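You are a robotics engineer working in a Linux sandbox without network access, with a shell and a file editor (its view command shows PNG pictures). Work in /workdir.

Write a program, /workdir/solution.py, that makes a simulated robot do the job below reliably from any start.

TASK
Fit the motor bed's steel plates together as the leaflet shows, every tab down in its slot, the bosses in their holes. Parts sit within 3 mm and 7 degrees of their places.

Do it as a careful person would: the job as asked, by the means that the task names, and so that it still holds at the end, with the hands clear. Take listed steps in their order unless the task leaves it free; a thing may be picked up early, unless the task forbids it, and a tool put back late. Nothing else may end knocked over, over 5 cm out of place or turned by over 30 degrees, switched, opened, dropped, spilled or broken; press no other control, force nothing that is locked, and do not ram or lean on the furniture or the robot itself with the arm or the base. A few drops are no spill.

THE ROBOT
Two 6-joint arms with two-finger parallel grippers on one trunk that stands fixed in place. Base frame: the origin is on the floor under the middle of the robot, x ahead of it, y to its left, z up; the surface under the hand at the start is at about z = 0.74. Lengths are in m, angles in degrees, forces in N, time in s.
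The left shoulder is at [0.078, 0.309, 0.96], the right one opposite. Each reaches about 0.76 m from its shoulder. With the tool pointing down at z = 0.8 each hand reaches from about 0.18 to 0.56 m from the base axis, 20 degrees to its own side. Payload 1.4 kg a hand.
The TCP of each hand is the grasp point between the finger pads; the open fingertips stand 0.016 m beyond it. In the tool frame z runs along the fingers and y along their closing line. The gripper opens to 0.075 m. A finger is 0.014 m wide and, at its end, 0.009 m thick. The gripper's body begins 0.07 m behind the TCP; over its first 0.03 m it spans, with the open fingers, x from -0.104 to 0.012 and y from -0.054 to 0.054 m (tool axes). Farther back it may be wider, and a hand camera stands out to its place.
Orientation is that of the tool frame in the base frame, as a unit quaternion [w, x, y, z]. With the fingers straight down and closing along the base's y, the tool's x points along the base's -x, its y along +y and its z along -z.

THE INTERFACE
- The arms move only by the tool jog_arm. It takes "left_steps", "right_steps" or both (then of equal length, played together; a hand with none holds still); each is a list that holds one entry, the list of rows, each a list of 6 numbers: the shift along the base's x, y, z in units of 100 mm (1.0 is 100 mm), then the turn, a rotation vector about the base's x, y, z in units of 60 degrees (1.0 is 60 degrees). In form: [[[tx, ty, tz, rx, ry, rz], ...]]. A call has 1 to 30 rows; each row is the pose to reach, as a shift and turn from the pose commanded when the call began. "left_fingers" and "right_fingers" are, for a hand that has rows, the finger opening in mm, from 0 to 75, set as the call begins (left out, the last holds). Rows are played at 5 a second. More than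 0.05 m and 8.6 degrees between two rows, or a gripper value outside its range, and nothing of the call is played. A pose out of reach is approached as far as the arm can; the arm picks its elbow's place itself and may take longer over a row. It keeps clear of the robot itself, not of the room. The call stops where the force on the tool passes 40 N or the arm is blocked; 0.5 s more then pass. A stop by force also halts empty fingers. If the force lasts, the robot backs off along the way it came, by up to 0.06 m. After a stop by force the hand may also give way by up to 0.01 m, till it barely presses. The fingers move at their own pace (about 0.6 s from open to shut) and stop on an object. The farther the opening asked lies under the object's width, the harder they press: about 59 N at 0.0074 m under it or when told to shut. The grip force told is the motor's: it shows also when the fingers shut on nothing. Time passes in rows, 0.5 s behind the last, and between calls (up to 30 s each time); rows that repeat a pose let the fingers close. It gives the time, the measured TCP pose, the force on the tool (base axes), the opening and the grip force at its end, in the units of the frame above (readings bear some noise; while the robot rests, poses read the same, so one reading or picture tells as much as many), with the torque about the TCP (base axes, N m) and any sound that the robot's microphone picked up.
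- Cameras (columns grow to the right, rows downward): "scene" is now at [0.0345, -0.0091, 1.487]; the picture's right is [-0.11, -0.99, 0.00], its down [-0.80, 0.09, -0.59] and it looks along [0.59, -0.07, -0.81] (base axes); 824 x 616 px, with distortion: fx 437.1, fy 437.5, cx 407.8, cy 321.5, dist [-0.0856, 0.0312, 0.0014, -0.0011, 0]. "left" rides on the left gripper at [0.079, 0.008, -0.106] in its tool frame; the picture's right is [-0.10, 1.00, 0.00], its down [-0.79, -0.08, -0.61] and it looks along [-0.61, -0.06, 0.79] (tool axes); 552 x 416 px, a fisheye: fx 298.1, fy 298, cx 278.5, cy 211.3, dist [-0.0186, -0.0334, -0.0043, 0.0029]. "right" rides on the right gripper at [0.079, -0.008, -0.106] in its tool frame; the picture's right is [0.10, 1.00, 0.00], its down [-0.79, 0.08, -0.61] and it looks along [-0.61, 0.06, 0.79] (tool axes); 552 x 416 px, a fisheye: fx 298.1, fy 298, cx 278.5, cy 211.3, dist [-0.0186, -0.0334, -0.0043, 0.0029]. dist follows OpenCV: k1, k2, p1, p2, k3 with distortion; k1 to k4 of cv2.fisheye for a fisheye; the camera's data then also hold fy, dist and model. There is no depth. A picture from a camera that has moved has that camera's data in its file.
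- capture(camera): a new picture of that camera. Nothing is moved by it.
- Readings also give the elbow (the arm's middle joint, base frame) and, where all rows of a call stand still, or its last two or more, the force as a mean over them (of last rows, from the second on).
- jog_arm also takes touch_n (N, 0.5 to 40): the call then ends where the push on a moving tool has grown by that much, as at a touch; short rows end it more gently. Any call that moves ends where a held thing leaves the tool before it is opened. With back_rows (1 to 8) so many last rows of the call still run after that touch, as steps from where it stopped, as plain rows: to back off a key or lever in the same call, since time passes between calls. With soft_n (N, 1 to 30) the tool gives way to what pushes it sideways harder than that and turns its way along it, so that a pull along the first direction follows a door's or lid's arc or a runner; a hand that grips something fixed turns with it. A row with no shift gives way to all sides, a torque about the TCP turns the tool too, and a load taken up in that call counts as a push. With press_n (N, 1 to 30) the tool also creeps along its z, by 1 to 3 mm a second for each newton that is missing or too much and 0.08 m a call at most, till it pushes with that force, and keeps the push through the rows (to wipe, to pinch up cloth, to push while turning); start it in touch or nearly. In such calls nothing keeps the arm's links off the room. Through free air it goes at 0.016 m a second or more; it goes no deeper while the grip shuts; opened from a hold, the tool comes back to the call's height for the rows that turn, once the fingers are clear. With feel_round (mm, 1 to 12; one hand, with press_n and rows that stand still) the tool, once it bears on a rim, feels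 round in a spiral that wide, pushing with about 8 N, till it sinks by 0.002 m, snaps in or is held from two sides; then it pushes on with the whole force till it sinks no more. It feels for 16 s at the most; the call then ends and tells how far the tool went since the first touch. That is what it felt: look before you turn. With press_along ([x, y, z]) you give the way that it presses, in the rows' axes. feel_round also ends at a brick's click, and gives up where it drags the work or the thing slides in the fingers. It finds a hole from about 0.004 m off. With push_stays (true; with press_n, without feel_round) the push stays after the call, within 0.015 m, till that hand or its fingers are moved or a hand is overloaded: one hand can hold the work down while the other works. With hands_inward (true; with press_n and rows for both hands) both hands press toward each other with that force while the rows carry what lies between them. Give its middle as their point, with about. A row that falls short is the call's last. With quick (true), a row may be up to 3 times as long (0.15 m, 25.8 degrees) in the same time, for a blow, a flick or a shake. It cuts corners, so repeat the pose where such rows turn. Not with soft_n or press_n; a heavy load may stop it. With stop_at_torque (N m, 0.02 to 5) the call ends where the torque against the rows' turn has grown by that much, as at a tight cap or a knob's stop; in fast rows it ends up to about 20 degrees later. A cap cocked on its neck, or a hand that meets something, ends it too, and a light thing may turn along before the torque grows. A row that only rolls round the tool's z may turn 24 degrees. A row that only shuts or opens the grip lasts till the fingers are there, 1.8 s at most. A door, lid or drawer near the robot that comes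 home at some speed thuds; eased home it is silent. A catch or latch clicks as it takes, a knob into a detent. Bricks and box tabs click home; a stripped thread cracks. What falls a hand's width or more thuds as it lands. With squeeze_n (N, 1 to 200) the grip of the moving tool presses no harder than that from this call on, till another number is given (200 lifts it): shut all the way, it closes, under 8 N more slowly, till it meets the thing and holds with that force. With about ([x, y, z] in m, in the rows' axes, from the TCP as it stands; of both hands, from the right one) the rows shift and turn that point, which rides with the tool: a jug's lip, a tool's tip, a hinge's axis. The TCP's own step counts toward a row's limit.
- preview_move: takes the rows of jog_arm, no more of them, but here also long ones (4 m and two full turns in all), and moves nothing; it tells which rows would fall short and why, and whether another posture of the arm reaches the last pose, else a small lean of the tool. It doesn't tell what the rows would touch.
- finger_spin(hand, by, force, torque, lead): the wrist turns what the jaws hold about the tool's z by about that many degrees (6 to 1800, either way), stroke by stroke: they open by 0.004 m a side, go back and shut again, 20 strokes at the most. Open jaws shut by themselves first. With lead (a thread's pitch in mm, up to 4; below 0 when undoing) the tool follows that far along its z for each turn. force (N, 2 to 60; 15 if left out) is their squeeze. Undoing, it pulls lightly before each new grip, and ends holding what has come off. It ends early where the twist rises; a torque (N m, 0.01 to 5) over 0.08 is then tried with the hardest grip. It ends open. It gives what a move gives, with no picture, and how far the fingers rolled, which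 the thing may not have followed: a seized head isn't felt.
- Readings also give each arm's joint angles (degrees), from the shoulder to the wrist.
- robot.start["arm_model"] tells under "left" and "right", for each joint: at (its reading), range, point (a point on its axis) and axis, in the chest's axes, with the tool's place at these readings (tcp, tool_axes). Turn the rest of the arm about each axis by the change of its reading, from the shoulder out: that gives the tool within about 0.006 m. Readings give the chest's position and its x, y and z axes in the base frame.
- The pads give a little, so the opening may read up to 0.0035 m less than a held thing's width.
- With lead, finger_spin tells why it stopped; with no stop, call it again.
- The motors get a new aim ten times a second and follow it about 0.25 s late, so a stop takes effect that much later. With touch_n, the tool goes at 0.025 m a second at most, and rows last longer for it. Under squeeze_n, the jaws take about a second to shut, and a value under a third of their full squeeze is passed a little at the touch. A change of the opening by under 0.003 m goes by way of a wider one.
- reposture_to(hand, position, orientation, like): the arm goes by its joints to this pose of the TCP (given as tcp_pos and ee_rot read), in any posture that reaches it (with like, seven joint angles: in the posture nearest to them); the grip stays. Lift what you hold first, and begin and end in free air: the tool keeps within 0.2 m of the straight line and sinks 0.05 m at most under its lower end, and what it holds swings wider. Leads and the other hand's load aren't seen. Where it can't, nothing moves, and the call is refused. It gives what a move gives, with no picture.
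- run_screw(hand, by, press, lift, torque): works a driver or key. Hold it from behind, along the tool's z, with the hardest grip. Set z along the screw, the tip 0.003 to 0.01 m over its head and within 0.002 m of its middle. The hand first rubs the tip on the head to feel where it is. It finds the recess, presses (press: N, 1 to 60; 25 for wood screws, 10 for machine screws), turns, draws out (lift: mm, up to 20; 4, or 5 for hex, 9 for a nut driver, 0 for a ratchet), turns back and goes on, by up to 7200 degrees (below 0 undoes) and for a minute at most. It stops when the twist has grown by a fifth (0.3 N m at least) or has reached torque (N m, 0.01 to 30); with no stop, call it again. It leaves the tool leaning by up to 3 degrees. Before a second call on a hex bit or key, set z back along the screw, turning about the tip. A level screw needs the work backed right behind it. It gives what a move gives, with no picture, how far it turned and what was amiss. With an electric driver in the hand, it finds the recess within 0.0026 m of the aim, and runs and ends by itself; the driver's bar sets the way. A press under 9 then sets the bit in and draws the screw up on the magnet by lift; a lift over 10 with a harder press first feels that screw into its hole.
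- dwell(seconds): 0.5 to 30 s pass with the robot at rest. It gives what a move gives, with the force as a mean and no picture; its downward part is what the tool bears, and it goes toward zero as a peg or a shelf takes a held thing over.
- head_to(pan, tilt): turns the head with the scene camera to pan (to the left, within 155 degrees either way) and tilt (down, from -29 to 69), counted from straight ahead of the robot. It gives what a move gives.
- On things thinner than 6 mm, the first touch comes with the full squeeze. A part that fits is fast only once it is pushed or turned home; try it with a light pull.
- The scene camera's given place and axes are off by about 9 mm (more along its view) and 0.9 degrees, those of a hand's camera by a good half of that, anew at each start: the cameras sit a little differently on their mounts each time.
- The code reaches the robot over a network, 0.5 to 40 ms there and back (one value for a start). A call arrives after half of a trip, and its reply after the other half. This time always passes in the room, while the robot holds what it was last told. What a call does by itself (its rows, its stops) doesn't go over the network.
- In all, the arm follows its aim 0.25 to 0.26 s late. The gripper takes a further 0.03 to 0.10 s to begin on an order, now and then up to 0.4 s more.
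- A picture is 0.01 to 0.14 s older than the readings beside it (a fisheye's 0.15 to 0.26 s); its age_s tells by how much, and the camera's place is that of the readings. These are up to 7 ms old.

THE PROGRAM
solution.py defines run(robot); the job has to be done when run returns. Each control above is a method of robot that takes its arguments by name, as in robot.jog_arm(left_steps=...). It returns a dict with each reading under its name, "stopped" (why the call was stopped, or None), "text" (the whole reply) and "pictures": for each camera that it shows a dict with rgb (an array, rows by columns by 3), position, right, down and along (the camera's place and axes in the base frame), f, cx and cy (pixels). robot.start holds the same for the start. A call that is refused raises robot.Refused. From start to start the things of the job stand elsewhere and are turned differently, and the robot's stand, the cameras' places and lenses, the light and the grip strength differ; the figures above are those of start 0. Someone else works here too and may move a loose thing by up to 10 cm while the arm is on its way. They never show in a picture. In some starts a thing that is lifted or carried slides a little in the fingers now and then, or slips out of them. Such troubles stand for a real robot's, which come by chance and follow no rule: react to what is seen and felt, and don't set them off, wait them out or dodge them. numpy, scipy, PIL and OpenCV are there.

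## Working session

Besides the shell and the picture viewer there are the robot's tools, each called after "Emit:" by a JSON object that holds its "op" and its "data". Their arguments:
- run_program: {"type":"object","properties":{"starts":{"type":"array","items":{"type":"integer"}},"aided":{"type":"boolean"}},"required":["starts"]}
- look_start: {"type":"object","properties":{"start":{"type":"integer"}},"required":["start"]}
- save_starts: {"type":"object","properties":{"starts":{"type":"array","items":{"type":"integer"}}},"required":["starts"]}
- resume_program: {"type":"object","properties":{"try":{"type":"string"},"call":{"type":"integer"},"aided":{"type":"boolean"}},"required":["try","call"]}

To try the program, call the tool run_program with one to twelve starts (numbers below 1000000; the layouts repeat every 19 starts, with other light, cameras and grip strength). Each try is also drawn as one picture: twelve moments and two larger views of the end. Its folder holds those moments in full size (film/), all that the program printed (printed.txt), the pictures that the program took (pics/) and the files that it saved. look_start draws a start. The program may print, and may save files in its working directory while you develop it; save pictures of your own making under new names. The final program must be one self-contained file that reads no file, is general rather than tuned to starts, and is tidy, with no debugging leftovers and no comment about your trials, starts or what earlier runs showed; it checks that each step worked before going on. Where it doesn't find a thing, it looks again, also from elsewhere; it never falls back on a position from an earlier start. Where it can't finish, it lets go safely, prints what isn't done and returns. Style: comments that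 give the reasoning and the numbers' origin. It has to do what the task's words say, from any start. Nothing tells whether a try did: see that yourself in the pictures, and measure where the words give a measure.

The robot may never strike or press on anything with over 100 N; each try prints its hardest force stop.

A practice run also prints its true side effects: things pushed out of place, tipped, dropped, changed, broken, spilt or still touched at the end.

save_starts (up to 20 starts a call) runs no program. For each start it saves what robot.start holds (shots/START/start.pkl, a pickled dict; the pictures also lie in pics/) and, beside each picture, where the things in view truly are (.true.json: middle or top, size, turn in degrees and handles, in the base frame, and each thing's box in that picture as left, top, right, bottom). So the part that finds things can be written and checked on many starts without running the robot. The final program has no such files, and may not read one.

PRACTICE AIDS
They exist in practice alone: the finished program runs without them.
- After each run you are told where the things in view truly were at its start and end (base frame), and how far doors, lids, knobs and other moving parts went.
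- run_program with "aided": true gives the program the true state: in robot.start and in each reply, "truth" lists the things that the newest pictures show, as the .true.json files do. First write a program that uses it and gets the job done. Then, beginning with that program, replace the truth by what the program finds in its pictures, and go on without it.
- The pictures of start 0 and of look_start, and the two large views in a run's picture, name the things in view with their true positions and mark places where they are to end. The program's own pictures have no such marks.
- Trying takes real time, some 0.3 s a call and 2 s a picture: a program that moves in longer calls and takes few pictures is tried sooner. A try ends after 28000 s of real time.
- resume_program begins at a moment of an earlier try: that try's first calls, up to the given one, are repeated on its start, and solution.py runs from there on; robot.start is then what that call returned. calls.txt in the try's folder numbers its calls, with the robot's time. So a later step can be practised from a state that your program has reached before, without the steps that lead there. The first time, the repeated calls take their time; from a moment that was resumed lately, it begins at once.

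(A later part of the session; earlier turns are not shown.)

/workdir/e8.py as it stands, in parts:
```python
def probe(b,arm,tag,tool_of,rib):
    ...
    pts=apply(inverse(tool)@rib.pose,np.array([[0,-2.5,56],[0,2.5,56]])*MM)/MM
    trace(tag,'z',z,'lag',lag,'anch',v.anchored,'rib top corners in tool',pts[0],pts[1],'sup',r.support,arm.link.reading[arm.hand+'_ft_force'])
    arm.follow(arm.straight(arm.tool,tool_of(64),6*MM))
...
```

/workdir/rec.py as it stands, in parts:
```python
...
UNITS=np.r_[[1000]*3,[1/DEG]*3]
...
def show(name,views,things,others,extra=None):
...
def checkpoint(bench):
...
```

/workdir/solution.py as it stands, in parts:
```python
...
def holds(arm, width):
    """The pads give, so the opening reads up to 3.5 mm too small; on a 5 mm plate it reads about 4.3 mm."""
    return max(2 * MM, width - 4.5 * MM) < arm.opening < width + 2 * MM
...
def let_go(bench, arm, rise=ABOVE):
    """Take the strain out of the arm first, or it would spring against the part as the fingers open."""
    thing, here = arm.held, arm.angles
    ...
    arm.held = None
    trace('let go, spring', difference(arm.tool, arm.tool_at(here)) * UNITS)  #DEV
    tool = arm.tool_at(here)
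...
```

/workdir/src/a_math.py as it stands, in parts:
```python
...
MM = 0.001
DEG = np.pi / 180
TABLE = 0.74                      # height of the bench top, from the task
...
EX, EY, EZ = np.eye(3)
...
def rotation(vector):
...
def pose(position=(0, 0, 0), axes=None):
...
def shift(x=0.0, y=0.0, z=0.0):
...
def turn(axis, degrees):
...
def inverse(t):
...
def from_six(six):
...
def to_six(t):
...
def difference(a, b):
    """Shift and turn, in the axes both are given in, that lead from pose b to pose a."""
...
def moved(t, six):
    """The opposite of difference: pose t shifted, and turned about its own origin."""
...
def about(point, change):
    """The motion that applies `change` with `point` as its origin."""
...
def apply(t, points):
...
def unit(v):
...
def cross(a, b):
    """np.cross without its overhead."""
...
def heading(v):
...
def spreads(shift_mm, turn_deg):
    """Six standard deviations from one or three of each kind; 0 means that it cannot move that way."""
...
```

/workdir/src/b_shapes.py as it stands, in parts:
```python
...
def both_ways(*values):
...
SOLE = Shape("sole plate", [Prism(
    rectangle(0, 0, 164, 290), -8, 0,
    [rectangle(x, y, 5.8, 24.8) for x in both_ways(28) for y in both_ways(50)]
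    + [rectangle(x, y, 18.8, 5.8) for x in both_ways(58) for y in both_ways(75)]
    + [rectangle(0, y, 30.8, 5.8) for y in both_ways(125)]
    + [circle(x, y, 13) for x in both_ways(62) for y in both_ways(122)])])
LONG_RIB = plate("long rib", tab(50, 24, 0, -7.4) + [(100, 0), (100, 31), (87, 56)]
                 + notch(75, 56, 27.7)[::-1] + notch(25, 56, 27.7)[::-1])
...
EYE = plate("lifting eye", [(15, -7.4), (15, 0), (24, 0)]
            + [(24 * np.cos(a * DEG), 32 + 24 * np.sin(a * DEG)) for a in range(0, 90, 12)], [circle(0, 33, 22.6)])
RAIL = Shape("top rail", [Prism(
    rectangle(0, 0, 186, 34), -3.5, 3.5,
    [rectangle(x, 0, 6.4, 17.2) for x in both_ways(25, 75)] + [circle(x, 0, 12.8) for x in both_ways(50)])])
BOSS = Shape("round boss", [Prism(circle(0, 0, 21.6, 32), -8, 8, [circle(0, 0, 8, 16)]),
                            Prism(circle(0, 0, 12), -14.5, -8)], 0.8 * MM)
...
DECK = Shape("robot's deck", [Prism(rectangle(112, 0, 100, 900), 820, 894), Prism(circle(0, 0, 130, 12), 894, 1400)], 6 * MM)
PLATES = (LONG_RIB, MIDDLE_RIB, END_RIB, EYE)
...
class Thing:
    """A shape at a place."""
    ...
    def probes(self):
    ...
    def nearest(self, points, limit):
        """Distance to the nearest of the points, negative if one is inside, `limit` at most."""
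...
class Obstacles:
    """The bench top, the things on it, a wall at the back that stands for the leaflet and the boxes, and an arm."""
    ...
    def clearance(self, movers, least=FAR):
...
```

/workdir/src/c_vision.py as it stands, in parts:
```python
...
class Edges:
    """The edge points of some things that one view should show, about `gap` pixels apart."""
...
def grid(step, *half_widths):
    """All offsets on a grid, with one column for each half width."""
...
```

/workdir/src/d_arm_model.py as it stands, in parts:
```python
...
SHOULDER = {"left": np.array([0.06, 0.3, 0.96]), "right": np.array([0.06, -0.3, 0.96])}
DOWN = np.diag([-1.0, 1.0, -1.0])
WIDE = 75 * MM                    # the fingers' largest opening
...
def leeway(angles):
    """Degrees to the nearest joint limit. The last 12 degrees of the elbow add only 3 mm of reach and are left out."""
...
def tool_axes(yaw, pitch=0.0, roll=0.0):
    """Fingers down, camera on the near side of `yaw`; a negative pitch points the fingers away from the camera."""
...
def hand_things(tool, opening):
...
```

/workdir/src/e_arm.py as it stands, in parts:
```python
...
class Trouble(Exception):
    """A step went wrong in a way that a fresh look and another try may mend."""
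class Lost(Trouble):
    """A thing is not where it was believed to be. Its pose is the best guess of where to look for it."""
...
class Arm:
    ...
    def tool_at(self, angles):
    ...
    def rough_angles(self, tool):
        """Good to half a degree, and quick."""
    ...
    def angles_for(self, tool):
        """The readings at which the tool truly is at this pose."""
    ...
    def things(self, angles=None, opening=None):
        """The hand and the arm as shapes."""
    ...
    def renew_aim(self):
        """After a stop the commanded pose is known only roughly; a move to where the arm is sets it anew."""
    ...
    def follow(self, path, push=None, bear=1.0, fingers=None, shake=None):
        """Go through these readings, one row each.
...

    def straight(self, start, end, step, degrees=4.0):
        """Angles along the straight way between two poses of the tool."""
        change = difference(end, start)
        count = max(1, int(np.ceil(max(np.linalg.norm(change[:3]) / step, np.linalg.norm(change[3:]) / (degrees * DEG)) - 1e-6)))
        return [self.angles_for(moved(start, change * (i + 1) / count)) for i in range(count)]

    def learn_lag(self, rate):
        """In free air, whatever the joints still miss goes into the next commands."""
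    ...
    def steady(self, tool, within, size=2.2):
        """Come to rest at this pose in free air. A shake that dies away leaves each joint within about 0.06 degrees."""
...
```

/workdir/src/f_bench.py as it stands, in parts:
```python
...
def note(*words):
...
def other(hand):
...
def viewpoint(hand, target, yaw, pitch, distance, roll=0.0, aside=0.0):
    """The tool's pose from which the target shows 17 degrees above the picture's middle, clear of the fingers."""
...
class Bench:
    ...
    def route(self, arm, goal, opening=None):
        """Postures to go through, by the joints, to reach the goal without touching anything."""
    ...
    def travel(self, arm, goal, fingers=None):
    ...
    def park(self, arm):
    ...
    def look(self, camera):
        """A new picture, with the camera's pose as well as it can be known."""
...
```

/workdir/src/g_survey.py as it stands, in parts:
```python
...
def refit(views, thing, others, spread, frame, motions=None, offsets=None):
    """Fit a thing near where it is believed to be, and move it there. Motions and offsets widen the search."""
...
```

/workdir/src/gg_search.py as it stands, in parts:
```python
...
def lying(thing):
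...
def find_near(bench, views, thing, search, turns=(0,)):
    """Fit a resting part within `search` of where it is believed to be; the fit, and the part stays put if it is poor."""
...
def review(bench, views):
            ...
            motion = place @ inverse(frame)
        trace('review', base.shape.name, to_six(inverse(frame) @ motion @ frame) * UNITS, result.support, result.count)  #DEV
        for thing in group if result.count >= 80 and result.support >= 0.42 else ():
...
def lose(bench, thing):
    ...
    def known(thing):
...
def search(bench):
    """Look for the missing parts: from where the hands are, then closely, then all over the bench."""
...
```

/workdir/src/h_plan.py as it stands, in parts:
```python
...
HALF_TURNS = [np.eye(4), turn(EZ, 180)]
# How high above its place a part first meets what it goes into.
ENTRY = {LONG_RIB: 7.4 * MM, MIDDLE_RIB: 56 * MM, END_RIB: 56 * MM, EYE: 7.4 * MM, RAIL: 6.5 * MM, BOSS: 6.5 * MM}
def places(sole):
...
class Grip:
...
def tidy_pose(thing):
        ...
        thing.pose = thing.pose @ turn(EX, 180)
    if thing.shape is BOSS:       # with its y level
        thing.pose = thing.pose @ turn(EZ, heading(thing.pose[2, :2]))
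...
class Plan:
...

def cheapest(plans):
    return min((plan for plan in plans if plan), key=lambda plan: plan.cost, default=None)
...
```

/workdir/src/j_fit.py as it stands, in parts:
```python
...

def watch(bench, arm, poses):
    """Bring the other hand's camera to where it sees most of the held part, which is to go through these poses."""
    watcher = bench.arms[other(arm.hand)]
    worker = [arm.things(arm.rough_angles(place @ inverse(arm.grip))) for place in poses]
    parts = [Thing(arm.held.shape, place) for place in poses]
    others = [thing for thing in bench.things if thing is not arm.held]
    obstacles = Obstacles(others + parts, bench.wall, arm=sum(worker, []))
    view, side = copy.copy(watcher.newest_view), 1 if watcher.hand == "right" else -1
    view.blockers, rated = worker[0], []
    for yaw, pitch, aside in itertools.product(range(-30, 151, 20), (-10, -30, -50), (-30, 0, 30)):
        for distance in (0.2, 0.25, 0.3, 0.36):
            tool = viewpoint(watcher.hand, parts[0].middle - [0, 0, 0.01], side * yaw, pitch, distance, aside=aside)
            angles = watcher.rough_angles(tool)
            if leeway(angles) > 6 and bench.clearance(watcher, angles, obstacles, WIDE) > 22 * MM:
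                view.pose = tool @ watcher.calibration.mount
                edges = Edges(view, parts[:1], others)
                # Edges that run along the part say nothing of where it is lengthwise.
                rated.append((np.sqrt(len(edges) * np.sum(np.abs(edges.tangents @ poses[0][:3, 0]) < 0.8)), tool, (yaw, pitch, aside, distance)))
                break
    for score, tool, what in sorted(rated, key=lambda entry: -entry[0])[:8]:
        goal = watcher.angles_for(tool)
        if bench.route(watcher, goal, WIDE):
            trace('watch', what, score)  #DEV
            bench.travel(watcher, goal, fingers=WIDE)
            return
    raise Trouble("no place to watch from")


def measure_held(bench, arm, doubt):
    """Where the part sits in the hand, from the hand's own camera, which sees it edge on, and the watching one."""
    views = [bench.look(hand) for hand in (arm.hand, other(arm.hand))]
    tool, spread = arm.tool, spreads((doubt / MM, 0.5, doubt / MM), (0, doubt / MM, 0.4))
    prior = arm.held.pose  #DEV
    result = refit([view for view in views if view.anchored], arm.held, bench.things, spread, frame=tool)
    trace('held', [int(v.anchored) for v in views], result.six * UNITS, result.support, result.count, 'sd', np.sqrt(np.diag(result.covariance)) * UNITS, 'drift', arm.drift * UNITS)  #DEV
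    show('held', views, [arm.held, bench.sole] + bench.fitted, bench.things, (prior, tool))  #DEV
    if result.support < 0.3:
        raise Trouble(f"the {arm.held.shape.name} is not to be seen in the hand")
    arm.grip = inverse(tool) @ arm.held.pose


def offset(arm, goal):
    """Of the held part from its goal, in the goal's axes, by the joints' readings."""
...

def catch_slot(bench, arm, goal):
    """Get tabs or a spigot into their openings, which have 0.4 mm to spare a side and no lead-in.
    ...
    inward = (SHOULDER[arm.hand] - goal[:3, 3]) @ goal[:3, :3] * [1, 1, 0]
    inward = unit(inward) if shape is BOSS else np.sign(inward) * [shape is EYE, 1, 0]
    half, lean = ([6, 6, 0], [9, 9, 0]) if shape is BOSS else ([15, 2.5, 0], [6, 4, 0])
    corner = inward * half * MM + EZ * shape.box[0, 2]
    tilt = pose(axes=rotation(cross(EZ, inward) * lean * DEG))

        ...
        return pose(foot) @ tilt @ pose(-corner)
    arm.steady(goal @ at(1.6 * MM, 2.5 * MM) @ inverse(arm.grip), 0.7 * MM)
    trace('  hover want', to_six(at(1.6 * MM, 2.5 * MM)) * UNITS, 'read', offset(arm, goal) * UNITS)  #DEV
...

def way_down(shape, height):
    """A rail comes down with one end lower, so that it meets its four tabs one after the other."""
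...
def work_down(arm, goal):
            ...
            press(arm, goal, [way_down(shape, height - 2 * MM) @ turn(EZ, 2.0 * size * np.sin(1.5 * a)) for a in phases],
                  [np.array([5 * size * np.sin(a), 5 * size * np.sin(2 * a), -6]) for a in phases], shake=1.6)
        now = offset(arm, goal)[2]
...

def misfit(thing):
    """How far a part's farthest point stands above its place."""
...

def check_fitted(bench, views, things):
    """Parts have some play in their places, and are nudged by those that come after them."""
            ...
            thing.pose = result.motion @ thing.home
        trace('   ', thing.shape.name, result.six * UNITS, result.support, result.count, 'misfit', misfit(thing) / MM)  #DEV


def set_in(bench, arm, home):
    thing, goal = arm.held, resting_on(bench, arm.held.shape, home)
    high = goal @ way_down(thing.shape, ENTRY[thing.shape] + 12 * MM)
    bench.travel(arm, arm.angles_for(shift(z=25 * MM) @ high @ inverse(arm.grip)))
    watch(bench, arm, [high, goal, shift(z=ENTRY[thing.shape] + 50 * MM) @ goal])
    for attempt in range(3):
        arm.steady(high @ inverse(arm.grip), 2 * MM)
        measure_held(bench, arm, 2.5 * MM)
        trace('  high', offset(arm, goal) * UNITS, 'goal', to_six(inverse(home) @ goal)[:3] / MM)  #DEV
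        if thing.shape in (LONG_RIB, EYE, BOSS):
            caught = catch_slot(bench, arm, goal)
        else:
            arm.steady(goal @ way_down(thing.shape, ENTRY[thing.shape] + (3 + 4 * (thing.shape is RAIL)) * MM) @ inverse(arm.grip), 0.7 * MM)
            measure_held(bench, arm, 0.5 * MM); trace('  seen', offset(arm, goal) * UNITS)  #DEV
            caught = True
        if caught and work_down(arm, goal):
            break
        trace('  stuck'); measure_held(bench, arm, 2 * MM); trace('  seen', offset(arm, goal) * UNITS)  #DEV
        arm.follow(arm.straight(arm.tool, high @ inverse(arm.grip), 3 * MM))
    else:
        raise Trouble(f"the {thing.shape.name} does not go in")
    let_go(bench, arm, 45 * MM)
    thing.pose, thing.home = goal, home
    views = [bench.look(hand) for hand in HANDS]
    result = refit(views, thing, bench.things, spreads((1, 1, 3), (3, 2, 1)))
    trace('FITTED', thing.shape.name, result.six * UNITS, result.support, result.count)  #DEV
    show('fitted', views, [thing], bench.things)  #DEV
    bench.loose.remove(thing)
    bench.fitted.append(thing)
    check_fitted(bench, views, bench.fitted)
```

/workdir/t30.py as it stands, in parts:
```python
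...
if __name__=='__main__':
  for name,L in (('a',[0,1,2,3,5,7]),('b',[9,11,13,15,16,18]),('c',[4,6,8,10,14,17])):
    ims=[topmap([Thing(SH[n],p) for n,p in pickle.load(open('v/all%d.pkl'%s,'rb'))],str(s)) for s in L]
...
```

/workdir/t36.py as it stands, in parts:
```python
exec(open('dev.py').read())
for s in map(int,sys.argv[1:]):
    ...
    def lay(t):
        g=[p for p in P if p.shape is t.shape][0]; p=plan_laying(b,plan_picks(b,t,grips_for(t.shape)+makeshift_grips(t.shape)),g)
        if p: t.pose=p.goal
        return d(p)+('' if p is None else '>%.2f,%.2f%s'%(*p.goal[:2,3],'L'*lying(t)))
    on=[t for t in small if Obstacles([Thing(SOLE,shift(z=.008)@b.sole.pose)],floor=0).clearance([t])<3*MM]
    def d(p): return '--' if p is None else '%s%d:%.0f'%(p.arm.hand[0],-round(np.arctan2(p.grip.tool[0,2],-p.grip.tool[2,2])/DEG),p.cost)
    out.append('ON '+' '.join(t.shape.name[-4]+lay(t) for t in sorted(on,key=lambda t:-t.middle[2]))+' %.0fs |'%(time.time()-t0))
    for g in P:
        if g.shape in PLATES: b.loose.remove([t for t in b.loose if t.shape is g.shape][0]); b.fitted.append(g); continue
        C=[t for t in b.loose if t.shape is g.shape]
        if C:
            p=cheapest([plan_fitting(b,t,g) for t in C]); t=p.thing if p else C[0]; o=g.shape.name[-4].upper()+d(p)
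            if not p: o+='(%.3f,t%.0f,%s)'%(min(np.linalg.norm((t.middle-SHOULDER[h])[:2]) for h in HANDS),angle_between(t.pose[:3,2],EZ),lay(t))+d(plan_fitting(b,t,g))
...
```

```bash
cd /workdir && cat > src/i_handle.py <<'E'


# --------------------------------------------------------------------------------------
# Taking parts up and putting them down.
# --------------------------------------------------------------------------------------

def check_on(bench, arm, thing, search=12 * MM, turns=(0,)):
    """Find a resting part again with this hand's camera; how far it was from where it was believed to be."""
    before, view = thing.probes, bench.look(arm.hand)
    good = find_near(bench, [view], thing, search, turns).good
    if not good or len(turns) > 1: show('check', [view], [thing], bench.things)  #DEV
    if not good:
        raise Lost(thing)
    return np.linalg.norm(thing.probes - before, axis=1).max()


def holds(arm, width):
    """The pads give, so the opening reads up to 3.5 mm too small; on a 5 mm plate it reads about 4.3 mm."""
    return max(2 * MM, width - 4.5 * MM) < arm.opening < width + 2 * MM


def take(bench, plan):
    arm, grip, thing = plan.arm, plan.grip, plan.thing
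    trace('TAKE', thing.shape.name, arm.hand, plan.cost, to_six(inverse(pose(axes=DOWN)) @ grip.tool) * UNITS)  #DEV
    bench.park(bench.arms[other(arm.hand)])
    thing.pose = plan.start
    thing.tried.append((arm.hand, grip.tool))
    bench.travel(arm, arm.angles_for(above(thing.pose @ grip.tool, ABOVE)), fingers=grip.width + plan.spare)
    if check_on(bench, arm, thing) > 8 * MM:
        raise Trouble(f"the {thing.shape.name} has moved")
    thing.likely = [thing.pose]
    target = thing.pose @ grip.tool
    arm.glide(above(target, ABOVE - 12 * MM), 6 * MM)
    arm.learn_lag(0.5)
    arm.glide(target, 8 * MM)
    # The pads centre the part; it can be off only along them.
    slip = to_six(inverse(arm.tool) @ target) * [1, 0, 1, 0, 1, 0]
    trace('miss', difference(arm.tool, target) * UNITS)  #DEV
    arm.follow([arm.goal] * 3, fingers=0)
    trace('width', arm.opening / MM)  #DEV
    if not holds(arm, grip.width):
        arm.follow([arm.goal] * 3, fingers=grip.width + plan.spare)
        raise Lost(thing, "did not come between the fingers as it should")
    arm.held, arm.grip = thing, from_six(slip) @ inverse(grip.tool)
    arm.glide(above(target, ABOVE), 6 * MM)


def let_go(arm, rise=ABOVE):
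    """Take the strain out of the arm first, or it would spring against the part as the fingers open."""
    here = arm.angles
    arm.follow([here] * 6, bear=0, shake=[1.4, 1.4, 1.2, 1, 0, 0])
    thing, arm.held = arm.held, None
    thing.pose = arm.tool @ arm.grip
    arm.follow([here] * 3, fingers=min(arm.opening + 11 * MM, WIDE), shake=[0] * 3)
    trace('let go, spring', difference(arm.tool, arm.tool_at(here)) * UNITS)  #DEV
    arm.glide(above(arm.tool_at(here), rise), 6 * MM)


def put_down(bench, arm, goal):
    thing, tool = arm.held, goal @ inverse(arm.grip)
    trace('PUT', thing.shape.name, goal[:3, 3], goal[2, :3])  #DEV
    bench.travel(arm, arm.angles_for(above(tool, ABOVE)))
    thing.likely.insert(0, goal)
    if thing.shape in PLATES:     # the grooves are 8 mm wide
        arm.steady(above(tool, 24 * MM), MM)
    else:
        arm.glide(above(tool, 8 * MM), 8 * MM)
        arm.learn_lag(0.5)
    arm.glide(above(tool, -5 * MM), 2 * MM)
    let_go(arm)
    thing.pose = pose([*thing.pose[:2, 3], goal[2, 3]], goal[:3, :3])
    check_on(bench, arm, thing)


def back_off(bench, arm):
    """After a stop, straight up into free air."""
    if not arm.aim_known:
        arm.renew_aim()
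    for _ in range(2):
        if bench.clearance(arm, arm.angles, bench.obstacles(arm)) < 10 * MM and arm.tool[2, 3] < TALLEST + 0.08:
            arm.glide(above(arm.tool, 40 * MM), 5 * MM)
E
cat > src/ii_drag.py <<'E'


# --------------------------------------------------------------------------------------
# Far out the fingers can only point away from the shoulder, so a rail that lies crosswise there cannot be
# gripped; nor can one that leans on something. It is drawn into the open with the shut fingertips in its end slot.
# --------------------------------------------------------------------------------------

SLOT = 75 * MM                    # from the rail's middle
TRAIL = 0.15                      # the rail follows like a trailer with its axle about this far behind the fingertips
STRIDE = 15 * MM


class Pointer:
    """Poses of an arm's shut hand with its lowest corner on a point. The hand is spun, to keep its camera off the bench."""

    def __init__(self, bench, arm, spin, obstacles):
        self.arm, self.spin, self.obstacles, self.known = arm, spin, obstacles, {}
        self.reaches, self.pitches, pitch = [], [], -15
        ahead = unit((bench.sole.middle + 0.2 * EX - SHOULDER[arm.hand]) * [1, 1, 0])
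        for reach in np.arange(0.3, 0.78, 0.004):     # as steep as the reach allows
            point = np.r_[(SHOULDER[arm.hand] + ahead * reach)[:2], TABLE + 7 * MM]
            while pitch > -66 and leeway(arm.rough_angles(self.tool(point, pitch))) < np.interp(reach, (0.66, 0.73), (12, 0.5)):
                pitch -= 1
            if pitch > -66:
                self.reaches.append(reach)
                self.pitches.append(pitch)

    def tool(self, point, pitch=None):
        way = (point - SHOULDER[self.arm.hand])[:2]
        pitch = np.interp(np.linalg.norm(way), self.reaches, self.pitches) if pitch is None else pitch
        axes = tool_axes(heading(way), pitch) @ rotation(EZ * self.spin * DEG)
        return pose(point - axes @ self.corner, axes)

    @property
    def corner(self):
        return np.array([7, -9 * np.sign(self.spin), 16]) * MM

    def can(self, spot, height=7 * MM):
        """Whether the hand has room with its tip there, to the nearest centimetre."""
        key = (round(spot[0], 2), round(spot[1], 2))
        if key not in self.known:
            self.known[key] = (self.reaches[0] < np.linalg.norm(key - SHOULDER[self.arm.hand][:2]) < self.reaches[-1] and
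                               self.obstacles.clearance(hand_things(self.tool(np.r_[key, TABLE + height]), 0), 4 * MM) >= 4 * MM)
        return self.known[key]


def floor_plan(bench, without):
    """A function that tells how far spots on the bench are from anything that stands on it."""
    cell, (corner, far) = 2 * MM, bench.region
    taken = np.ones(np.ceil((far - corner) / cell).astype(int), np.uint8)
    taken[round((bench.sole.probes[:, 0].min() - corner[0]) / cell):-2, 2:-2] = 0
    for thing in bench.things:
        for prism in thing.shape.prisms if thing is not without and thing.shape is not DECK else ():
            corners = np.array([(*point, z) for point in prism.loops[0] for z in (prism.low, prism.high)]) @ prism.axes
            cv2.fillConvexPoly(taken, cv2.convexHull(np.rint((apply(thing.pose, corners)[:, 1::-1] - corner[::-1]) / cell).astype(np.int32)), 1)
    room = cell * (cv2.distanceTransform(1 - taken, cv2.DIST_L2, 5) - cv2.distanceTransform(taken, cv2.DIST_L2, 5))

    def look_up(spots):
        at = np.clip(np.rint((spots - corner) / cell).astype(int), 0, np.array(room.shape) - 1)
        return room[at[..., 0], at[..., 1]]
    return look_up


def trailing(state):
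    """The rail's pose from the slot's place and the rail's direction."""
    return shift(*(state[:2] + SLOT * state[2:]), TABLE + 3.5 * MM) @ turn(EZ, heading(state[2:]))


def drag_path(bench, rail, place, pointer, start, room, longest):
    """The shortest way for the slot, stride by stride, to where the rail can be taken for its place."""
    strides = STRIDE * np.array([(np.cos(a), np.sin(a)) for a in np.arange(16) * np.pi / 8])
    stations = np.linspace(SLOT - 84 * MM, SLOT + 84 * MM, 17)[:, None]

    def crowding(states):         # the rail is 17 mm to each side, and is to pass things by 6 mm
        return np.maximum(23 * MM - room(states[:, None, :2] + stations * states[:, None, 2:]), 0).sum(1)
    paths, costs, seen = start[None, None], np.zeros(1), set()
    least = crowding(paths[:, -1])
    for _ in range(longest):
        last = np.repeat(paths[:, -1], len(strides), 0)
        parent, moves = np.repeat(np.arange(len(paths)), len(strides)), np.tile(strides, (len(paths), 1))
        states = np.c_[last[:, :2] + moves, unit(TRAIL * last[:, 2:] - moves)]
        crowd = crowding(states)
        bend = np.linalg.norm(moves - (paths[:, -1, :2] - paths[:, -2, :2])[parent], axis=1) if paths.shape[1] > 1 else 0
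        total = costs[parent] + crowd + bend ** 2 / STRIDE
        # It is pulled or swung but not pushed, and never gets more crowded than it has been.
        fine = (crowd < 1.1 * least[parent] + 3 * MM) & (np.sum(moves * last[:, 2:], 1) < 0.25 * STRIDE) & (room(states[:, :2]) > 4 * MM)
        cells, kept = np.rint(states / [0.012, 0.012, 0.12, 0.12]).astype(int).tolist(), []
        for i in np.flatnonzero(fine)[np.argsort(total[fine])]:
            if tuple(cells[i]) not in seen and pointer.can(states[i]):
                seen.add(tuple(cells[i]))
                kept.append(i)
        if not kept:
            return None
        paths = np.concatenate([paths[parent[kept]], states[kept, None]], 1)
        costs, least, states = total[kept], np.minimum(least[parent], crowd)[kept], states[kept]
        # The hands reach 0.49 m when pointing down, and up to 0.19 m more along the rail when it points their way.
        middles = states[:, :2] + SLOT * states[:, 2:]
        ways = [middles - shoulder[:2] for shoulder in SHOULDER.values()]
        spare = np.max([0.47 + 0.17 * np.abs(np.sum(unit(way) * states[:, 2:], 1)) - np.linalg.norm(way, axis=1) for way in ways], 0)
        ready = np.flatnonzero((spare > 0) & (crowd[kept] == 0) & (room(middles) > 38 * MM))
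        if len(ready):
            best = ready[np.argmin(costs[ready] - np.minimum(spare[ready], 0.03))]
            plan = plan_fitting(bench, Thing(RAIL, trailing(states[best])), place, rail)
            if plan and plan.cost < 14:
                return paths[best]
    return None


def plan_drag(bench, rail, place):
    """The hand and the way for its tip; None if there is none."""
    room, obstacles, best = floor_plan(bench, rail), around(bench, rail), None
    for arm, spin in itertools.product(bench.arms.values(), both_ways(45)):
        pointer = Pointer(bench, arm, spin, obstacles)
        for end in (1, -1):
            along = end * unit(rail.pose[:2, 0])
            start = np.r_[rail.pose[:2, 3] - SLOT * along, along]
            if room(start[:2]) > 4 * MM and pointer.can(start):
                path = drag_path(bench, rail, place, pointer, start, room, len(best[1]) - 2 if best else 50)
                best = best if path is None else (pointer, path)
    return best


def draw_along(pointer, points, force):
    """Come down on the first point, bear on it with this force and go through the others."""
    arm, start = pointer.arm, pointer.tool(points[0])
    arm.glide(shift(z=12 * MM) @ start, 6 * MM)
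    arm.learn_lag(0.5)
    arm.glide(shift(z=3 * MM) @ start, 3 * MM)
    trace('  over', difference(arm.tool, start) * UNITS)  #DEV
    fine = [points[0]] * 4 + [a + (b - a) * t for a, b in zip(points, points[1:]) for t in (0.5, 1)] + [points[-1]] * 2
    # The soft arm would trail behind, so it leans the way that it goes with about what the friction takes.
    pushes = [-EZ * force * min(1, (i + 1) / 4) + 0.4 * force * unit(b - a) for i, (a, b) in enumerate(zip(fine[:1] + fine, fine))]
    arm.follow([arm.angles_for(pointer.tool(point)) for point in fine], [(push, pointer.corner) for push in pushes])
    reached = apply(arm.tool, pointer.corner)
    trace('  drawn', (points[-1] - points[0]) / MM, 'miss', (reached - points[-1]) / MM, np.array(arm.link.reading[arm.hand + '_ft_force']))  #DEV
    arm.follow([arm.angles] * 2)
    arm.glide(shift(z=45 * MM) @ arm.tool, 6 * MM)
    return reached


def drag(bench, rail, pointer, path):
    """One stroke of up to 15 cm; then the rail is looked at again."""
    arm, path = pointer.arm, path[:11]
    trace('DRAG', arm.hand, pointer.spin, path[0] * 1000, path[-1] * 1000)  #DEV
    slot = np.array([-SLOT * np.sign(rail.pose[:2, 0] @ path[0, 2:]), 0, 0])
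    bench.park(bench.arms[other(arm.hand)])
    bench.travel(arm, arm.angles_for(shift(z=45 * MM) @ pointer.tool(apply(rail.pose, slot) + 3.5 * MM * EZ)), fingers=0)
    if check_on(bench, arm, rail) > 8 * MM:
        raise Trouble("the top rail has moved")
    points = [apply(rail.pose, slot) + 3.5 * MM * EZ] + [np.r_[state[:2], TABLE + 7 * MM] for state in path[1:]]
    reached = draw_along(pointer, points, 8)
    rail.likely = [rail.pose]
    rail.pose = trailing(np.r_[reached[:2], path[-1, 2:]])
    check_on(bench, arm, rail, 24 * MM, range(-24, 25, 4))
E
python3 - <<'E'
def sub(f,a,b,n=1):
    s=open(f).read(); assert s.count(a)>=1,(f,a); open(f,'w').write(s.replace(a,b) if n==0 else s.replace(a,b,n))
f='/workdir/src/e_arm.py'
sub(f,'''    def straight(self, start, end, step, degrees=4.0):
        """Angles along the straight way between two poses of the tool."""
        change = difference(end, start)
        count = max(1, int(np.ceil(max(np.linalg.norm(change[:3]) / step, np.linalg.norm(change[3:]) / (degrees * DEG)) - 1e-6)))
        return [self.angles_for(moved(start, change * (i + 1) / count)) for i in range(count)]
''','''    def glide(self, end, step):
        """Straight to this pose of the tool, by `step` and 4 degrees a row at most."""
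        start = self.tool_at(self.goal)
        change = difference(end, start)
        count = 1 + int(max(np.linalg.norm(change[:3]) / step, np.linalg.norm(change[3:]) / (4 * DEG)))
        self.follow([self.angles_for(moved(start, change * (i + 1) / count)) for i in range(count)])
''')
f='/workdir/src/j_fit.py'
s=open(f).read()
i=s.index('# How high above its place'); j=s.index('def offset(arm')
s=s[:i]+'''def watch(bench, arm, poses):
    """Bring the other hand's camera to where it sees most of the held part, which is to go through these poses.

    Returns the camera to watch with, which is the head's if the hand finds no place.
    """
    watcher = bench.arms[other(arm.hand)]
    worker = [arm.things(arm.rough_angles(place @ inverse(arm.grip))) for place in poses]
    parts = [Thing(arm.held.shape, place) for place in poses]
    others = [thing for thing in bench.things if thing is not arm.held]
    obstacles = Obstacles(others + parts, bench.wall, arm=sum(worker, []))
    view, side = copy.copy(watcher.newest_view), 1 if watcher.hand == "right" else -1
    view.blockers, rated = worker[0], []
    for yaw, pitch, aside in itertools.product(range(-30, 151, 20), (-10, -30, -50), (-30, 0, 30)):
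        for distance in (0.2, 0.25, 0.3, 0.36):
            tool = viewpoint(watcher.hand, parts[0].middle - [0, 0, 0.01], side * yaw, pitch, distance, aside=aside)
            angles = watcher.rough_angles(tool)
            if leeway(angles) > 6 and bench.clearance(watcher, angles, obstacles, WIDE) > 22 * MM:
                view.pose = tool @ watcher.calibration.mount
                edges = Edges(view, parts[:1], others)
                # Edges that run along the part say nothing of where it is lengthwise.
                rated.append((len(edges) * np.sum(np.abs(edges.tangents @ poses[0][:3, 0]) < 0.8), tool))
                break
    for score, tool in sorted(rated, key=lambda entry: -entry[0])[:8]:
        goal = watcher.angles_for(tool)
        if bench.route(watcher, goal, WIDE):
            trace('watch', np.sqrt(score))  #DEV
            try:
                bench.travel(watcher, goal, fingers=WIDE)
                return watcher.hand
            except Trouble as trouble:
                note(trouble)
    bench.park(watcher)
    return "scene"


def measure_held(bench, arm, watcher, doubt):
    """Where the part sits in the hand, from the hand's own camera, which sees it edge on, and the watching one."""
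    thing, views = arm.held, [bench.look(camera) for camera in (arm.hand, watcher)]
    if not any(view.anchored for view in views):
        raise Lost(bench.sole)
    tool, before = arm.tool, thing.pose
    result = refit(views, thing, bench.things, spreads((doubt / MM, 0.5, doubt / MM), (0, doubt / MM, 0.4)), tool)
    if result.support < 0.6:      # it may have slid or swung between the pads
        slid, middle = Thing(thing.shape, before), apply(tool, 10 * MM * EZ)
        swings = [about(middle, turn(tool[:3, 1], a)) for a in range(-32, 33, 4)]
        wide = refit(views, slid, [t for t in bench.things if t is not thing], spreads((10, 0.7, 10), (0.7, 12, 0.7)), tool,
                     swings, grid(1.5 * MM, 21 * MM, 0, 21 * MM) @ tool[:3, :3].T)
        trace('slid?', result.support, result.evidence, wide.six * UNITS, wide.support, wide.evidence)  #DEV
        if wide.evidence > 1.15 * result.evidence:
            thing.pose, result = slid.pose, wide
    trace('held', [int(v.anchored) for v in views], result.six * UNITS, result.support, result.count, 'drift', arm.drift * UNITS)  #DEV
    if doubt > MM or result.support < 0.6: show('held', views, [thing, bench.sole] + bench.fitted, bench.things, (before, tool))  #DEV
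    if result.support < 0.3:
        raise Trouble(f"the {thing.shape.name} is not to be seen in the hand")
    arm.grip = inverse(tool) @ thing.pose


def hover(bench, arm, watcher, place):
    """Hold the part still at this pose, as the cameras see it."""
    for _ in range(3):
        arm.steady(place @ inverse(arm.grip), 0.7 * MM)
        measure_held(bench, arm, watcher, MM)
        miss = np.linalg.norm(arm.held.probes - apply(place, arm.held.shape.probes), axis=1).max()
        trace('  hover', offset(arm, place) * UNITS, miss / MM)  #DEV
        if miss < 2.5 * MM:
            break
    if miss > 1.0 * MM:
        arm.steady(place @ inverse(arm.grip), 0.7 * MM)


'''+s[j:]
s=s.replace("def catch_slot(bench, arm, goal):","def catch_slot(bench, arm, watcher, goal):")
s=s.replace('''np.sign(inward) * [shape is EYE, 1, 0]
    half, lean = ([6, 6, 0], [9, 9, 0]) if shape is BOSS else ([15, 2.5, 0], [6, 4, 0])
    corner = inward * half * MM + EZ * shape.box[0, 2]
''','''np.sign(inward) * EY
    half, lean = (6, 9) if shape is BOSS else (2.5, 6)
    corner = inward * half * MM + EZ * shape.box[0, 2]
''')
i=s.index('    arm.steady(goal @ at(1.6'); j=s.index('def way_down')
s=s[:i]+'''    hover(bench, arm, watcher, goal @ at(1.6 * MM, 3 * MM))
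    down, pull, caught = -3.5 * EZ, 3.5 * inward, ENTRY[shape] - 3 * MM
    press(arm, goal, [at(1.6 * MM, z) for z in ramp(3 * MM, 0, 3)] + [at(1.6 * MM, 0)] * 4, [0 * EZ] * 3 + ramp(0 * EZ, down, 4))
    if offset(arm, goal)[2] > caught:
        press(arm, goal, [at(short, -0.5 * MM) for short in ramp(1.6 * MM, 0, 8)], ramp(down, down + pull, 8))
    for size in (0, 2.5, 4):
        if offset(arm, goal)[2] < caught:
            return True
        # The pull fades, or the wall's friction would hold the foot up.
        forces = [1.8 * down + pull * (1 - row / 15) + cross(EZ, inward) * size * np.sin(row * np.pi / 4) for row in range(16)]
        press(arm, goal, [at(0, -MM)] * 16, forces, shake=1.6)
    return offset(arm, goal)[2] < caught


'''+s[j:]
s=s.replace("[np.array([5 * size * np.sin(a), 5 * size * np.sin(2 * a), -6]) for a in phases]","[np.array([3.5 * size * np.sin(a), 4 * size * np.sin(2 * a), -6]) for a in phases]")
i=s.index('def set_in(')
s=s[:i]+'''def set_in(bench, arm, home):
    thing, goal = arm.held, resting_on(bench, arm.held.shape, home)
    entry = ENTRY[thing.shape]
    high = goal @ shift(z=entry + 30 * MM)
    bench.travel(arm, arm.angles_for(high @ inverse(arm.grip)))
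    thing.likely = [goal @ shift(z=z) for z in (0, entry)] + thing.likely
    watcher = watch(bench, arm, [goal @ shift(z=entry + 15 * MM), goal, goal @ shift(z=entry + 50 * MM)])
    for attempt in range(3):
        measure_held(bench, arm, watcher, 2.5 * MM)
        trace('  high', offset(arm, goal) * UNITS, 'goal', to_six(inverse(home) @ goal)[:3] / MM)  #DEV
        if not plan_move(bench, [as_held(arm)], home, entry + 30 * MM):
            raise Trouble(f"the {thing.shape.name} has slid too far in the fingers")
        if thing.shape in (LONG_RIB, EYE, BOSS):
            caught = catch_slot(bench, arm, watcher, goal)
        else:                     # notches have lead-ins, and the rail's slots more room
            hover(bench, arm, watcher, goal @ way_down(thing.shape, entry + (7 if thing.shape is RAIL else 4) * MM))
            caught = True
        if caught and work_down(arm, goal):
            # The joints tell only where the hand is, and the part may have slid up between the pads.
            if arm.opening > 0 and let_in(bench, arm, watcher, goal, home):
                return
        trace('  stuck')  #DEV
        arm.follow([arm.angles] * 2)
        arm.glide(shift(z=entry + 18 * MM - offset(arm, goal)[2]) @ arm.tool, 3 * MM)
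    raise Trouble(f"the {thing.shape.name} does not go in")
'''
s=s.replace('''            # The joints tell only where the hand is, and the part may have slid up between the pads.
            if arm.opening > 0 and let_in(bench, arm, watcher, goal, home):
                return
''','''            break
''').replace('''    raise Trouble(f"the {thing.shape.name} does not go in")
''','''    else:
        raise Trouble(f"the {thing.shape.name} does not go in")
    let_go(arm, 45 * MM)
    thing.pose = goal
    views = [bench.look(camera) for camera in (arm.hand, watcher)]
    result = refit(views, thing, bench.things, spreads((1, 1, 3), (3, 2, 1)), goal)
    trace('FITTED', thing.shape.name, result.six * UNITS, result.support, result.count)  #DEV
    show('fitted', views, [thing], bench.things)  #DEV
    if result.support < 0.42:
        raise Lost(thing)
    if not accept(bench, thing, home):
        raise Trouble(f"the {thing.shape.name} is not right down")
    check_fitted(bench, views, bench.fitted)
''')
i=s.index('def misfit('); j=s.index('def check_fitted')
s=s[:i]+'''def misfit(thing, home):
    """How far a part stands above its place at the worst point, and how far its middle is to the side."""
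    if thing.shape is BOSS:
        home = home @ turn(EZ, heading(home[:3, :3].T @ thing.pose[:3, 0]))
    else:
        home = min((home @ half for half in HALF_TURNS), key=lambda place: np.abs(place - thing.pose).sum())
    miss = thing.probes - apply(home, thing.shape.probes)
    return miss[:, 2].max(), np.linalg.norm(miss[:, :2].mean(0)), home


def accept(bench, thing, home):
    """Count a part as fitted if it is within the task's 3 mm; one that stands on its tabs is over 6 mm too high."""
    tidy_pose(thing)
    high, aside, home = misfit(thing, home)
    if max(high, aside) < 3 * MM:
        thing.home = home
        bench.loose.remove(thing)
        bench.fitted.append(thing)
    return thing.home is not None


'''+s[j:]
s=s.replace("'misfit', misfit(thing) / MM)","'misfit', np.array(misfit(thing, thing.home)[:2]) / MM)")
open(f,'w').write(s)
sub('/workdir/src/h_plan.py','''def cheapest(plans):''','''def as_held(arm):
    """A plan that begins with the part in the hand."""
    return Plan(0.0, arm, Grip(inverse(arm.grip), arm.opening), arm.held, None, 0.0)


def cheapest(plans):''')
sub('/workdir/src/h_plan.py','''    if thing.shape is BOSS:       # with its y level''','''    if thing.shape is BOSS and thing.home is None:        # with its y level''')
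E
cat > src/k_run.py <<'E'


# --------------------------------------------------------------------------------------
# The job. Each step is chosen from how things stand, so that after any trouble the work simply goes on.
# --------------------------------------------------------------------------------------

def open_places(bench):
    return [place for place in places(bench.sole)
            if not any(thing.shape is place.shape and np.linalg.norm(thing.middle - place.middle) < 8 * MM for thing in bench.fitted)]


def place_for(bench, thing):
    return next(place for place in open_places(bench) if place.shape is thing.shape)


def on_the_work(bench, thing):
    points = apply(inverse(bench.sole.pose), thing.shape.probes @ thing.pose[:3, :3].T + thing.pose[:3, 3])
    return np.any(np.all(np.abs(points[:, :2]) < SOLE.box[1, :2], 1) & (points[:, 2] > -2 * MM))


def move_over(bench, thing):
    """Bring a part to a better spot or lie; whether there was a way to."""
    place = place_for(bench, thing)
    plan = plan_laying(bench, plan_picks(bench, thing, grips_for(thing.shape) + makeshift_grips(thing.shape)), place)
    if plan:
        take(bench, plan)
        put_down(bench, plan.arm, plan.goal)
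        return True
    way = plan_drag(bench, thing, place) if thing.shape is RAIL else None
    if way:
        drag(bench, thing, *way)
    return way is not None


def carry_on(bench, arm):
    """With a part still in the hand: fit it if it is its turn and the grip allows, else lay it down."""
    place, plan = open_places(bench)[0], None
    if arm.held.shape is place.shape and not any(on_the_work(bench, thing) for thing in bench.loose if thing is not arm.held):
        plan = plan_move(bench, [as_held(arm)], place.pose, ENTRY[place.shape] + 30 * MM)
    if plan:
        return set_in(bench, arm, plan.goal)
    plan = plan_laying(bench, [as_held(arm)], place_for(bench, arm.held))
    if plan is None:
        raise Trouble(f"there is nowhere to lay the {arm.held.shape.name}")
    put_down(bench, arm, plan.goal)


def next_step(bench):
    for arm in bench.arms.values():
        if arm.held:
            return carry_on(bench, arm)
    if bench.missing:
        return search(bench)
    place = open_places(bench)[0]
    wanted = [thing for thing in bench.loose if thing.shape is place.shape]
    if any(accept(bench, thing, place.pose) for thing in wanted):     # it slipped straight into its place
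        return None
    in_the_way = sorted((thing for thing in bench.loose if on_the_work(bench, thing)), key=lambda thing: -thing.middle[2])
    if len(in_the_way) > 1 or (in_the_way and in_the_way[0] not in wanted):
        wanted = in_the_way
    else:
        wanted = in_the_way or wanted
        plan = cheapest(plan_fitting(bench, thing, place) for thing in wanted)
        if plan:
            take(bench, plan)
            return set_in(bench, plan.arm, plan.goal)
    # Failing that, a neighbour may be what keeps the fingers from it.
    neighbours = [thing for thing in bench.loose if thing not in wanted and thing.shape not in PLATES
                  and any(thing.nearest(part.probes, 0.03) < 0.03 for part in wanted)]
    if not any(move_over(bench, thing) for thing in wanted + neighbours):
        raise Lost(wanted[0], "cannot be taken as it lies")


def do_job(bench):
    steps, left = 0, len(open_places(bench))
    while left and steps < 30:    # steps since the last part went in
        checkpoint(bench)  #DEV
        try:
            for arm in bench.arms.values():
                back_off(bench, arm)
            next_step(bench)
        except Trouble as trouble:
            note(trouble)
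            trace('TROUBLE', trouble)  #DEV
            steps += 1
            if isinstance(trouble, Lost):
                lose(bench, trouble.thing)
        steps, left = (0 if len(open_places(bench)) < left else steps + 1), len(open_places(bench))
    for arm in bench.arms.values():
        back_off(bench, arm)
        bench.park(arm)
E
export OMP_NUM_THREADS=1; (python3 t36.py 0 1 2 3 4 5 6 7 8 > v/o1.txt 2>&1 ) &  timeout 560 python3 t36.py 9 10 11 12 13 14 15 16 17 18; wait; cat v/o1.txt
```

```text
Traceback (most recent call last):
  File "/workdir/t36.py", line 10, in <module>
    out.append('ON '+' '.join(t.shape.name[-4]+lay(t) for t in sorted(on,key=lambda t:-t.middle[2]))+' %.0fs |'%(time.time()-t0))
                     ~~~~~~~~^^^^^^^^^^^^^^^^^^^^^^^^^^^^^^^^^^^^^^^^^^^^^^^^^^^^^^^^^^^^^^^^^^^^^^^
  File "/workdir/t36.py", line 10, in <genexpr>
    out.append('ON '+' '.join(t.shape.name[-4]+lay(t) for t in sorted(on,key=lambda t:-t.middle[2]))+' %.0fs |'%(time.time()-t0))
                                               ~~~^^^
  File "/workdir/t36.py", line 7, in lay
    return d(p)+('' if p is None else '>%.2f,%.2f%s'%(*p.goal[:2,3],'L'*lying(t)))
                                                                    ~~~^~~~~~~~~
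TypeError: can't multiply sequence by non-int of type 'numpy.bool'Traceback (most recent call last):
  File "/workdir/t36.py", line 10, in <module>
    out.append('ON '+' '.join(t.shape.name[-4]+lay(t) for t in sorted(on,key=lambda t:-t.middle[2]))+' %.0fs |'%(time.time()-t0))
                     ~~~~~~~~^^^^^^^^^^^^^^^^^^^^^^^^^^^^^^^^^^^^^^^^^^^^^^^^^^^^^^^^^^^^^^^^^^^^^^^
  File "/workdir/t36.py", line 10, in <genexpr>
    out.append('ON '+' '.join(t.shape.name[-4]+lay(t) for t in sorted(on,key=lambda t:-t.middle[2]))+' %.0fs |'%(time.time()-t0))
                                               ~~~^^^
  File "/workdir/t36.py", line 7, in lay
    return d(p)+('' if p is None else '>%.2f,%.2f%s'%(*p.goal[:2,3],'L'*lying(t)))
                                                                    ~~~^~~~~~~~~
TypeError: can't multiply sequence by non-int of type 'numpy.bool'
```

```bash
cd /workdir && python3 - <<'E'
def sub(f,a,b,n=1):
    s=open(f).read(); assert s.count(a)>=1,(f,a); open(f,'w').write(s.replace(a,b) if n==0 else s.replace(a,b,n))
sub('src/k_run.py','''    for arm in bench.arms.values():
        if arm.held:
            return carry_on(bench, arm)
    if bench.missing:
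        return search(bench)
''','''    if bench.missing:
        return search(bench)
    for arm in bench.arms.values():
        if arm.held:
            return carry_on(bench, arm)
''')
sub('src/gg_search.py','''        trace('review', base''','''        if base in bench.missing and result.support >= 0.42:
            bench.missing.remove(base)
        trace('review', base''')
sub('src/k_run.py',"apply(inverse(bench.sole.pose), thing.shape.probes @ thing.pose[:3, :3].T + thing.pose[:3, 3])","apply(inverse(bench.sole.pose), thing.probes)")
sub('t36.py',"'L'*lying(t)","'L'*int(lying(t))")
sub('t36.py',"        if p: t.pose=p.goal\n","""        if p: t.pose=p.goal
        elif t.shape is RAIL:
            t1=time.time(); w=plan_drag(b,t,g)
            if w:
                from t30 import topmap
                im=topmap(b.things,str(s)); Q=lambda p:np.c_[(0.6-p[:,1])*560,(0.95-p[:,0])*560]
                for st in w[1][::2]: cv2.polylines(im,[np.rint(Q(apply(trailing(st),np.array([[.093,.017,0],[.093,-.017,0],[-.093,-.017,0],[-.093,.017,0]])))).astype(np.int32)],True,(200,0,200),1,cv2.LINE_AA)
                cv2.polylines(im,[np.rint(Q(w[1])).astype(np.int32)],False,(0,0,0),2,cv2.LINE_AA); cv2.imwrite('v/drag%d.png'%s,im)
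                t.pose=trailing(w[1][-1]); return 'DRAG %s%d n%d %.0fs'%(w[0].arm.hand[0],w[0].spin,len(w[1]),time.time()-t1)
""")
sub('t36.py',"                from t30 import topmap\n","")
sub('t36.py',"exec(open('dev.py').read())","exec(open('t30.py').read().split('if __name__')[0])")
E
export OMP_NUM_THREADS=1; (python3 t36.py 0 1 2 3 4 5 6 7 8 > v/o1.txt 2>&1 ) &  timeout 560 python3 t36.py 9 10 11 12 13 14 15 16 17 18; wait; cat v/o1.txt
```

```text
9 ON br0:-0>0.44,-0.36 br-30:0>0.44,-0.42 rr-30:2>0.44,-0.48 20s | Rr-20:3 R--(0.654,t0,DRAG l-45 n19 2s)l-40:5 Br-15:1 Br-30:1 Bl-72:7 Bl-67:9 33s
10 ON bl0:-0>0.48,0.24 rr-40:3>0.45,-0.42 rr0:4>0.39,-0.51 15s | Rr-10:3 Rr0:3 Br0:1 Bl0:1 Br-30:1 B--(0.293,t90,--)-- 48s
11 ON br0:-0>0.46,-0.27 rl-10:4>0.46,0.42 9s | Rl-40:4 R--(0.668,t25,DRAG r-45 n38 2s)r-30:4 Br0:1 Br-15:1 Bl-40:2 Br-40:2 41s
12 ON br0:-0>0.43,-0.18 rr0:3>0.40,-0.51 15s | Rl-20:2 Rr0:3 Br0:1 Br-15:1 Br-15:1 B--(0.206,t90,r-90:5>0.43,-0.18L)-- 42s
13 ON br-30:0>0.40,0.12 br-30:0>0.46,0.12 bl-40:1>0.43,0.42 rr-10:4>0.49,-0.51 30s | Rr-20:3 R--(0.669,t1,DRAG l-45 n22 2s)l-40:5 Br-30:1 Bl-30:1 Bl-30:1 Br-56:5 62s
14 ON rl-20:2>0.39,0.54 rr0:3>0.45,-0.42 6s | Rl-10:3 Rr-10:3 Br-15:1 Bl-30:1 Br0:1 Br-50:2 53s
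15 ON br0:-0>0.44,-0.15 rr0:3>0.44,-0.42 16s | Rr0:3 R--(0.541,t22,DRAG l-45 n6 1s)r-30:4 Br0:1 Br-15:1 Br-30:1 Bl-30:1 55s
16 ON bl0:-0>0.42,0.21 br0:-0>0.45,-0.39 14s | R--(0.657,t0,--)-- R--(0.723,t1,DRAG l-45 n26 3s)l-30:4 Br-30:1 Bl-15:1 Br20:1 Br-56:8 53s
17 ON br0:-0>0.45,-0.39 rl-20:4>0.60,0.24 rr-30:5>0.51,-0.48 14s | Rr-30:4 Rl-20:4 Br-30:1 Br-30:1 Bl-50:2 Br-72:4 36s
18 ON bl-30:0>0.44,0.45 7s | Rr-30:3 R--(0.596,t6,DRAG l-45 n7 1s)l-30:4 Br-15:1 Bl-15:1 Br-15:1 Br38:6 42s
0 ON bl-15:0>0.42,0.15 br-56:10>0.48,-0.24 rl0:3>0.45,0.42 15s | Rl-20:4 R--(0.710,t0,DRAG l-45 n34 5s)l-20:4 Br-15:1 Bl-15:1 Br0:1 Br-15:1 85s
1 ON bl-15:0>0.43,0.45 rl-50:5>0.40,0.57 10s | Rl-30:4 R--(0.622,t1,DRAG l-45 n11 2s)l-30:4 Br-15:1 Bl-15:1 Bl-15:1 Br-40:2 62s
2 ON rr-50:5>0.46,-0.42 rr-10:3>0.46,-0.51 4s | Rr-30:4 Rr-20:3 Br-30:1 Br-50:2 B--(0.731,t2,--)-- B--(0.733,t1,--)-- 37s
3 ON rr0:4>0.44,-0.45 3s | Rr-10:3 R--(0.482,t37,DRAG r-45 n5 1s)l-10:3 Br0:1 Br-15:1 Br-40:5 Bl38:7 66s
4 ON br0:-0>0.46,-0.39 rr-10:4>0.43,-0.45 rl-20:2>0.46,0.51 13s | Rl-20:3 Rr-10:3 Br-15:1 Br-30:1 Br-30:1 Bl-40:2 74s
5 ON rr-40:5>0.51,-0.42 2s | Rr-50:5 R--(0.680,t7,DRAG l-45 n25 3s)l-30:4 Br-30:1 Br-40:2 Br-56:6 Bl-40:6 60s
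6 ON br-15:0>0.43,-0.45 rl-30:4>0.46,0.45 10s | Rl-30:4 Rr-50:7 Br-15:1 Br-30:1 Br-40:2 Br-50:2 43s
7 ON bl-40:1>0.45,-0.18 rr-30:4>0.51,-0.48 11s | Rr-40:5 R--(0.722,t1,DRAG l-45 n20 1s)l-40:5 Br-30:1 Bl-30:1 B--(0.759,t1,--)-- B--(0.478,t87,--)-- 35s
8 ON bl0:-0>0.43,0.21 rr0:4>0.43,-0.45 9s | Rl-10:2 Rr-10:3 Bl-15:1 Bl-15:1 Bl20:1 Br-30:1 32s
```

```bash
cd /workdir && python3 - <<'E'
import cv2,numpy as np
ims=[cv2.imread('v/drag%d.png'%s) for s in (0,5,7,11,13,16)]
cv2.imwrite('v/a.png',np.vstack([np.hstack(ims[i:i+2]) for i in (0,2,4)]))
E
sed -i 's/\[4,6,8,10,14,17\]/[4,6,12,10,14,17]/' t30.py; python3 t30.py
```

```text
(no output)
```

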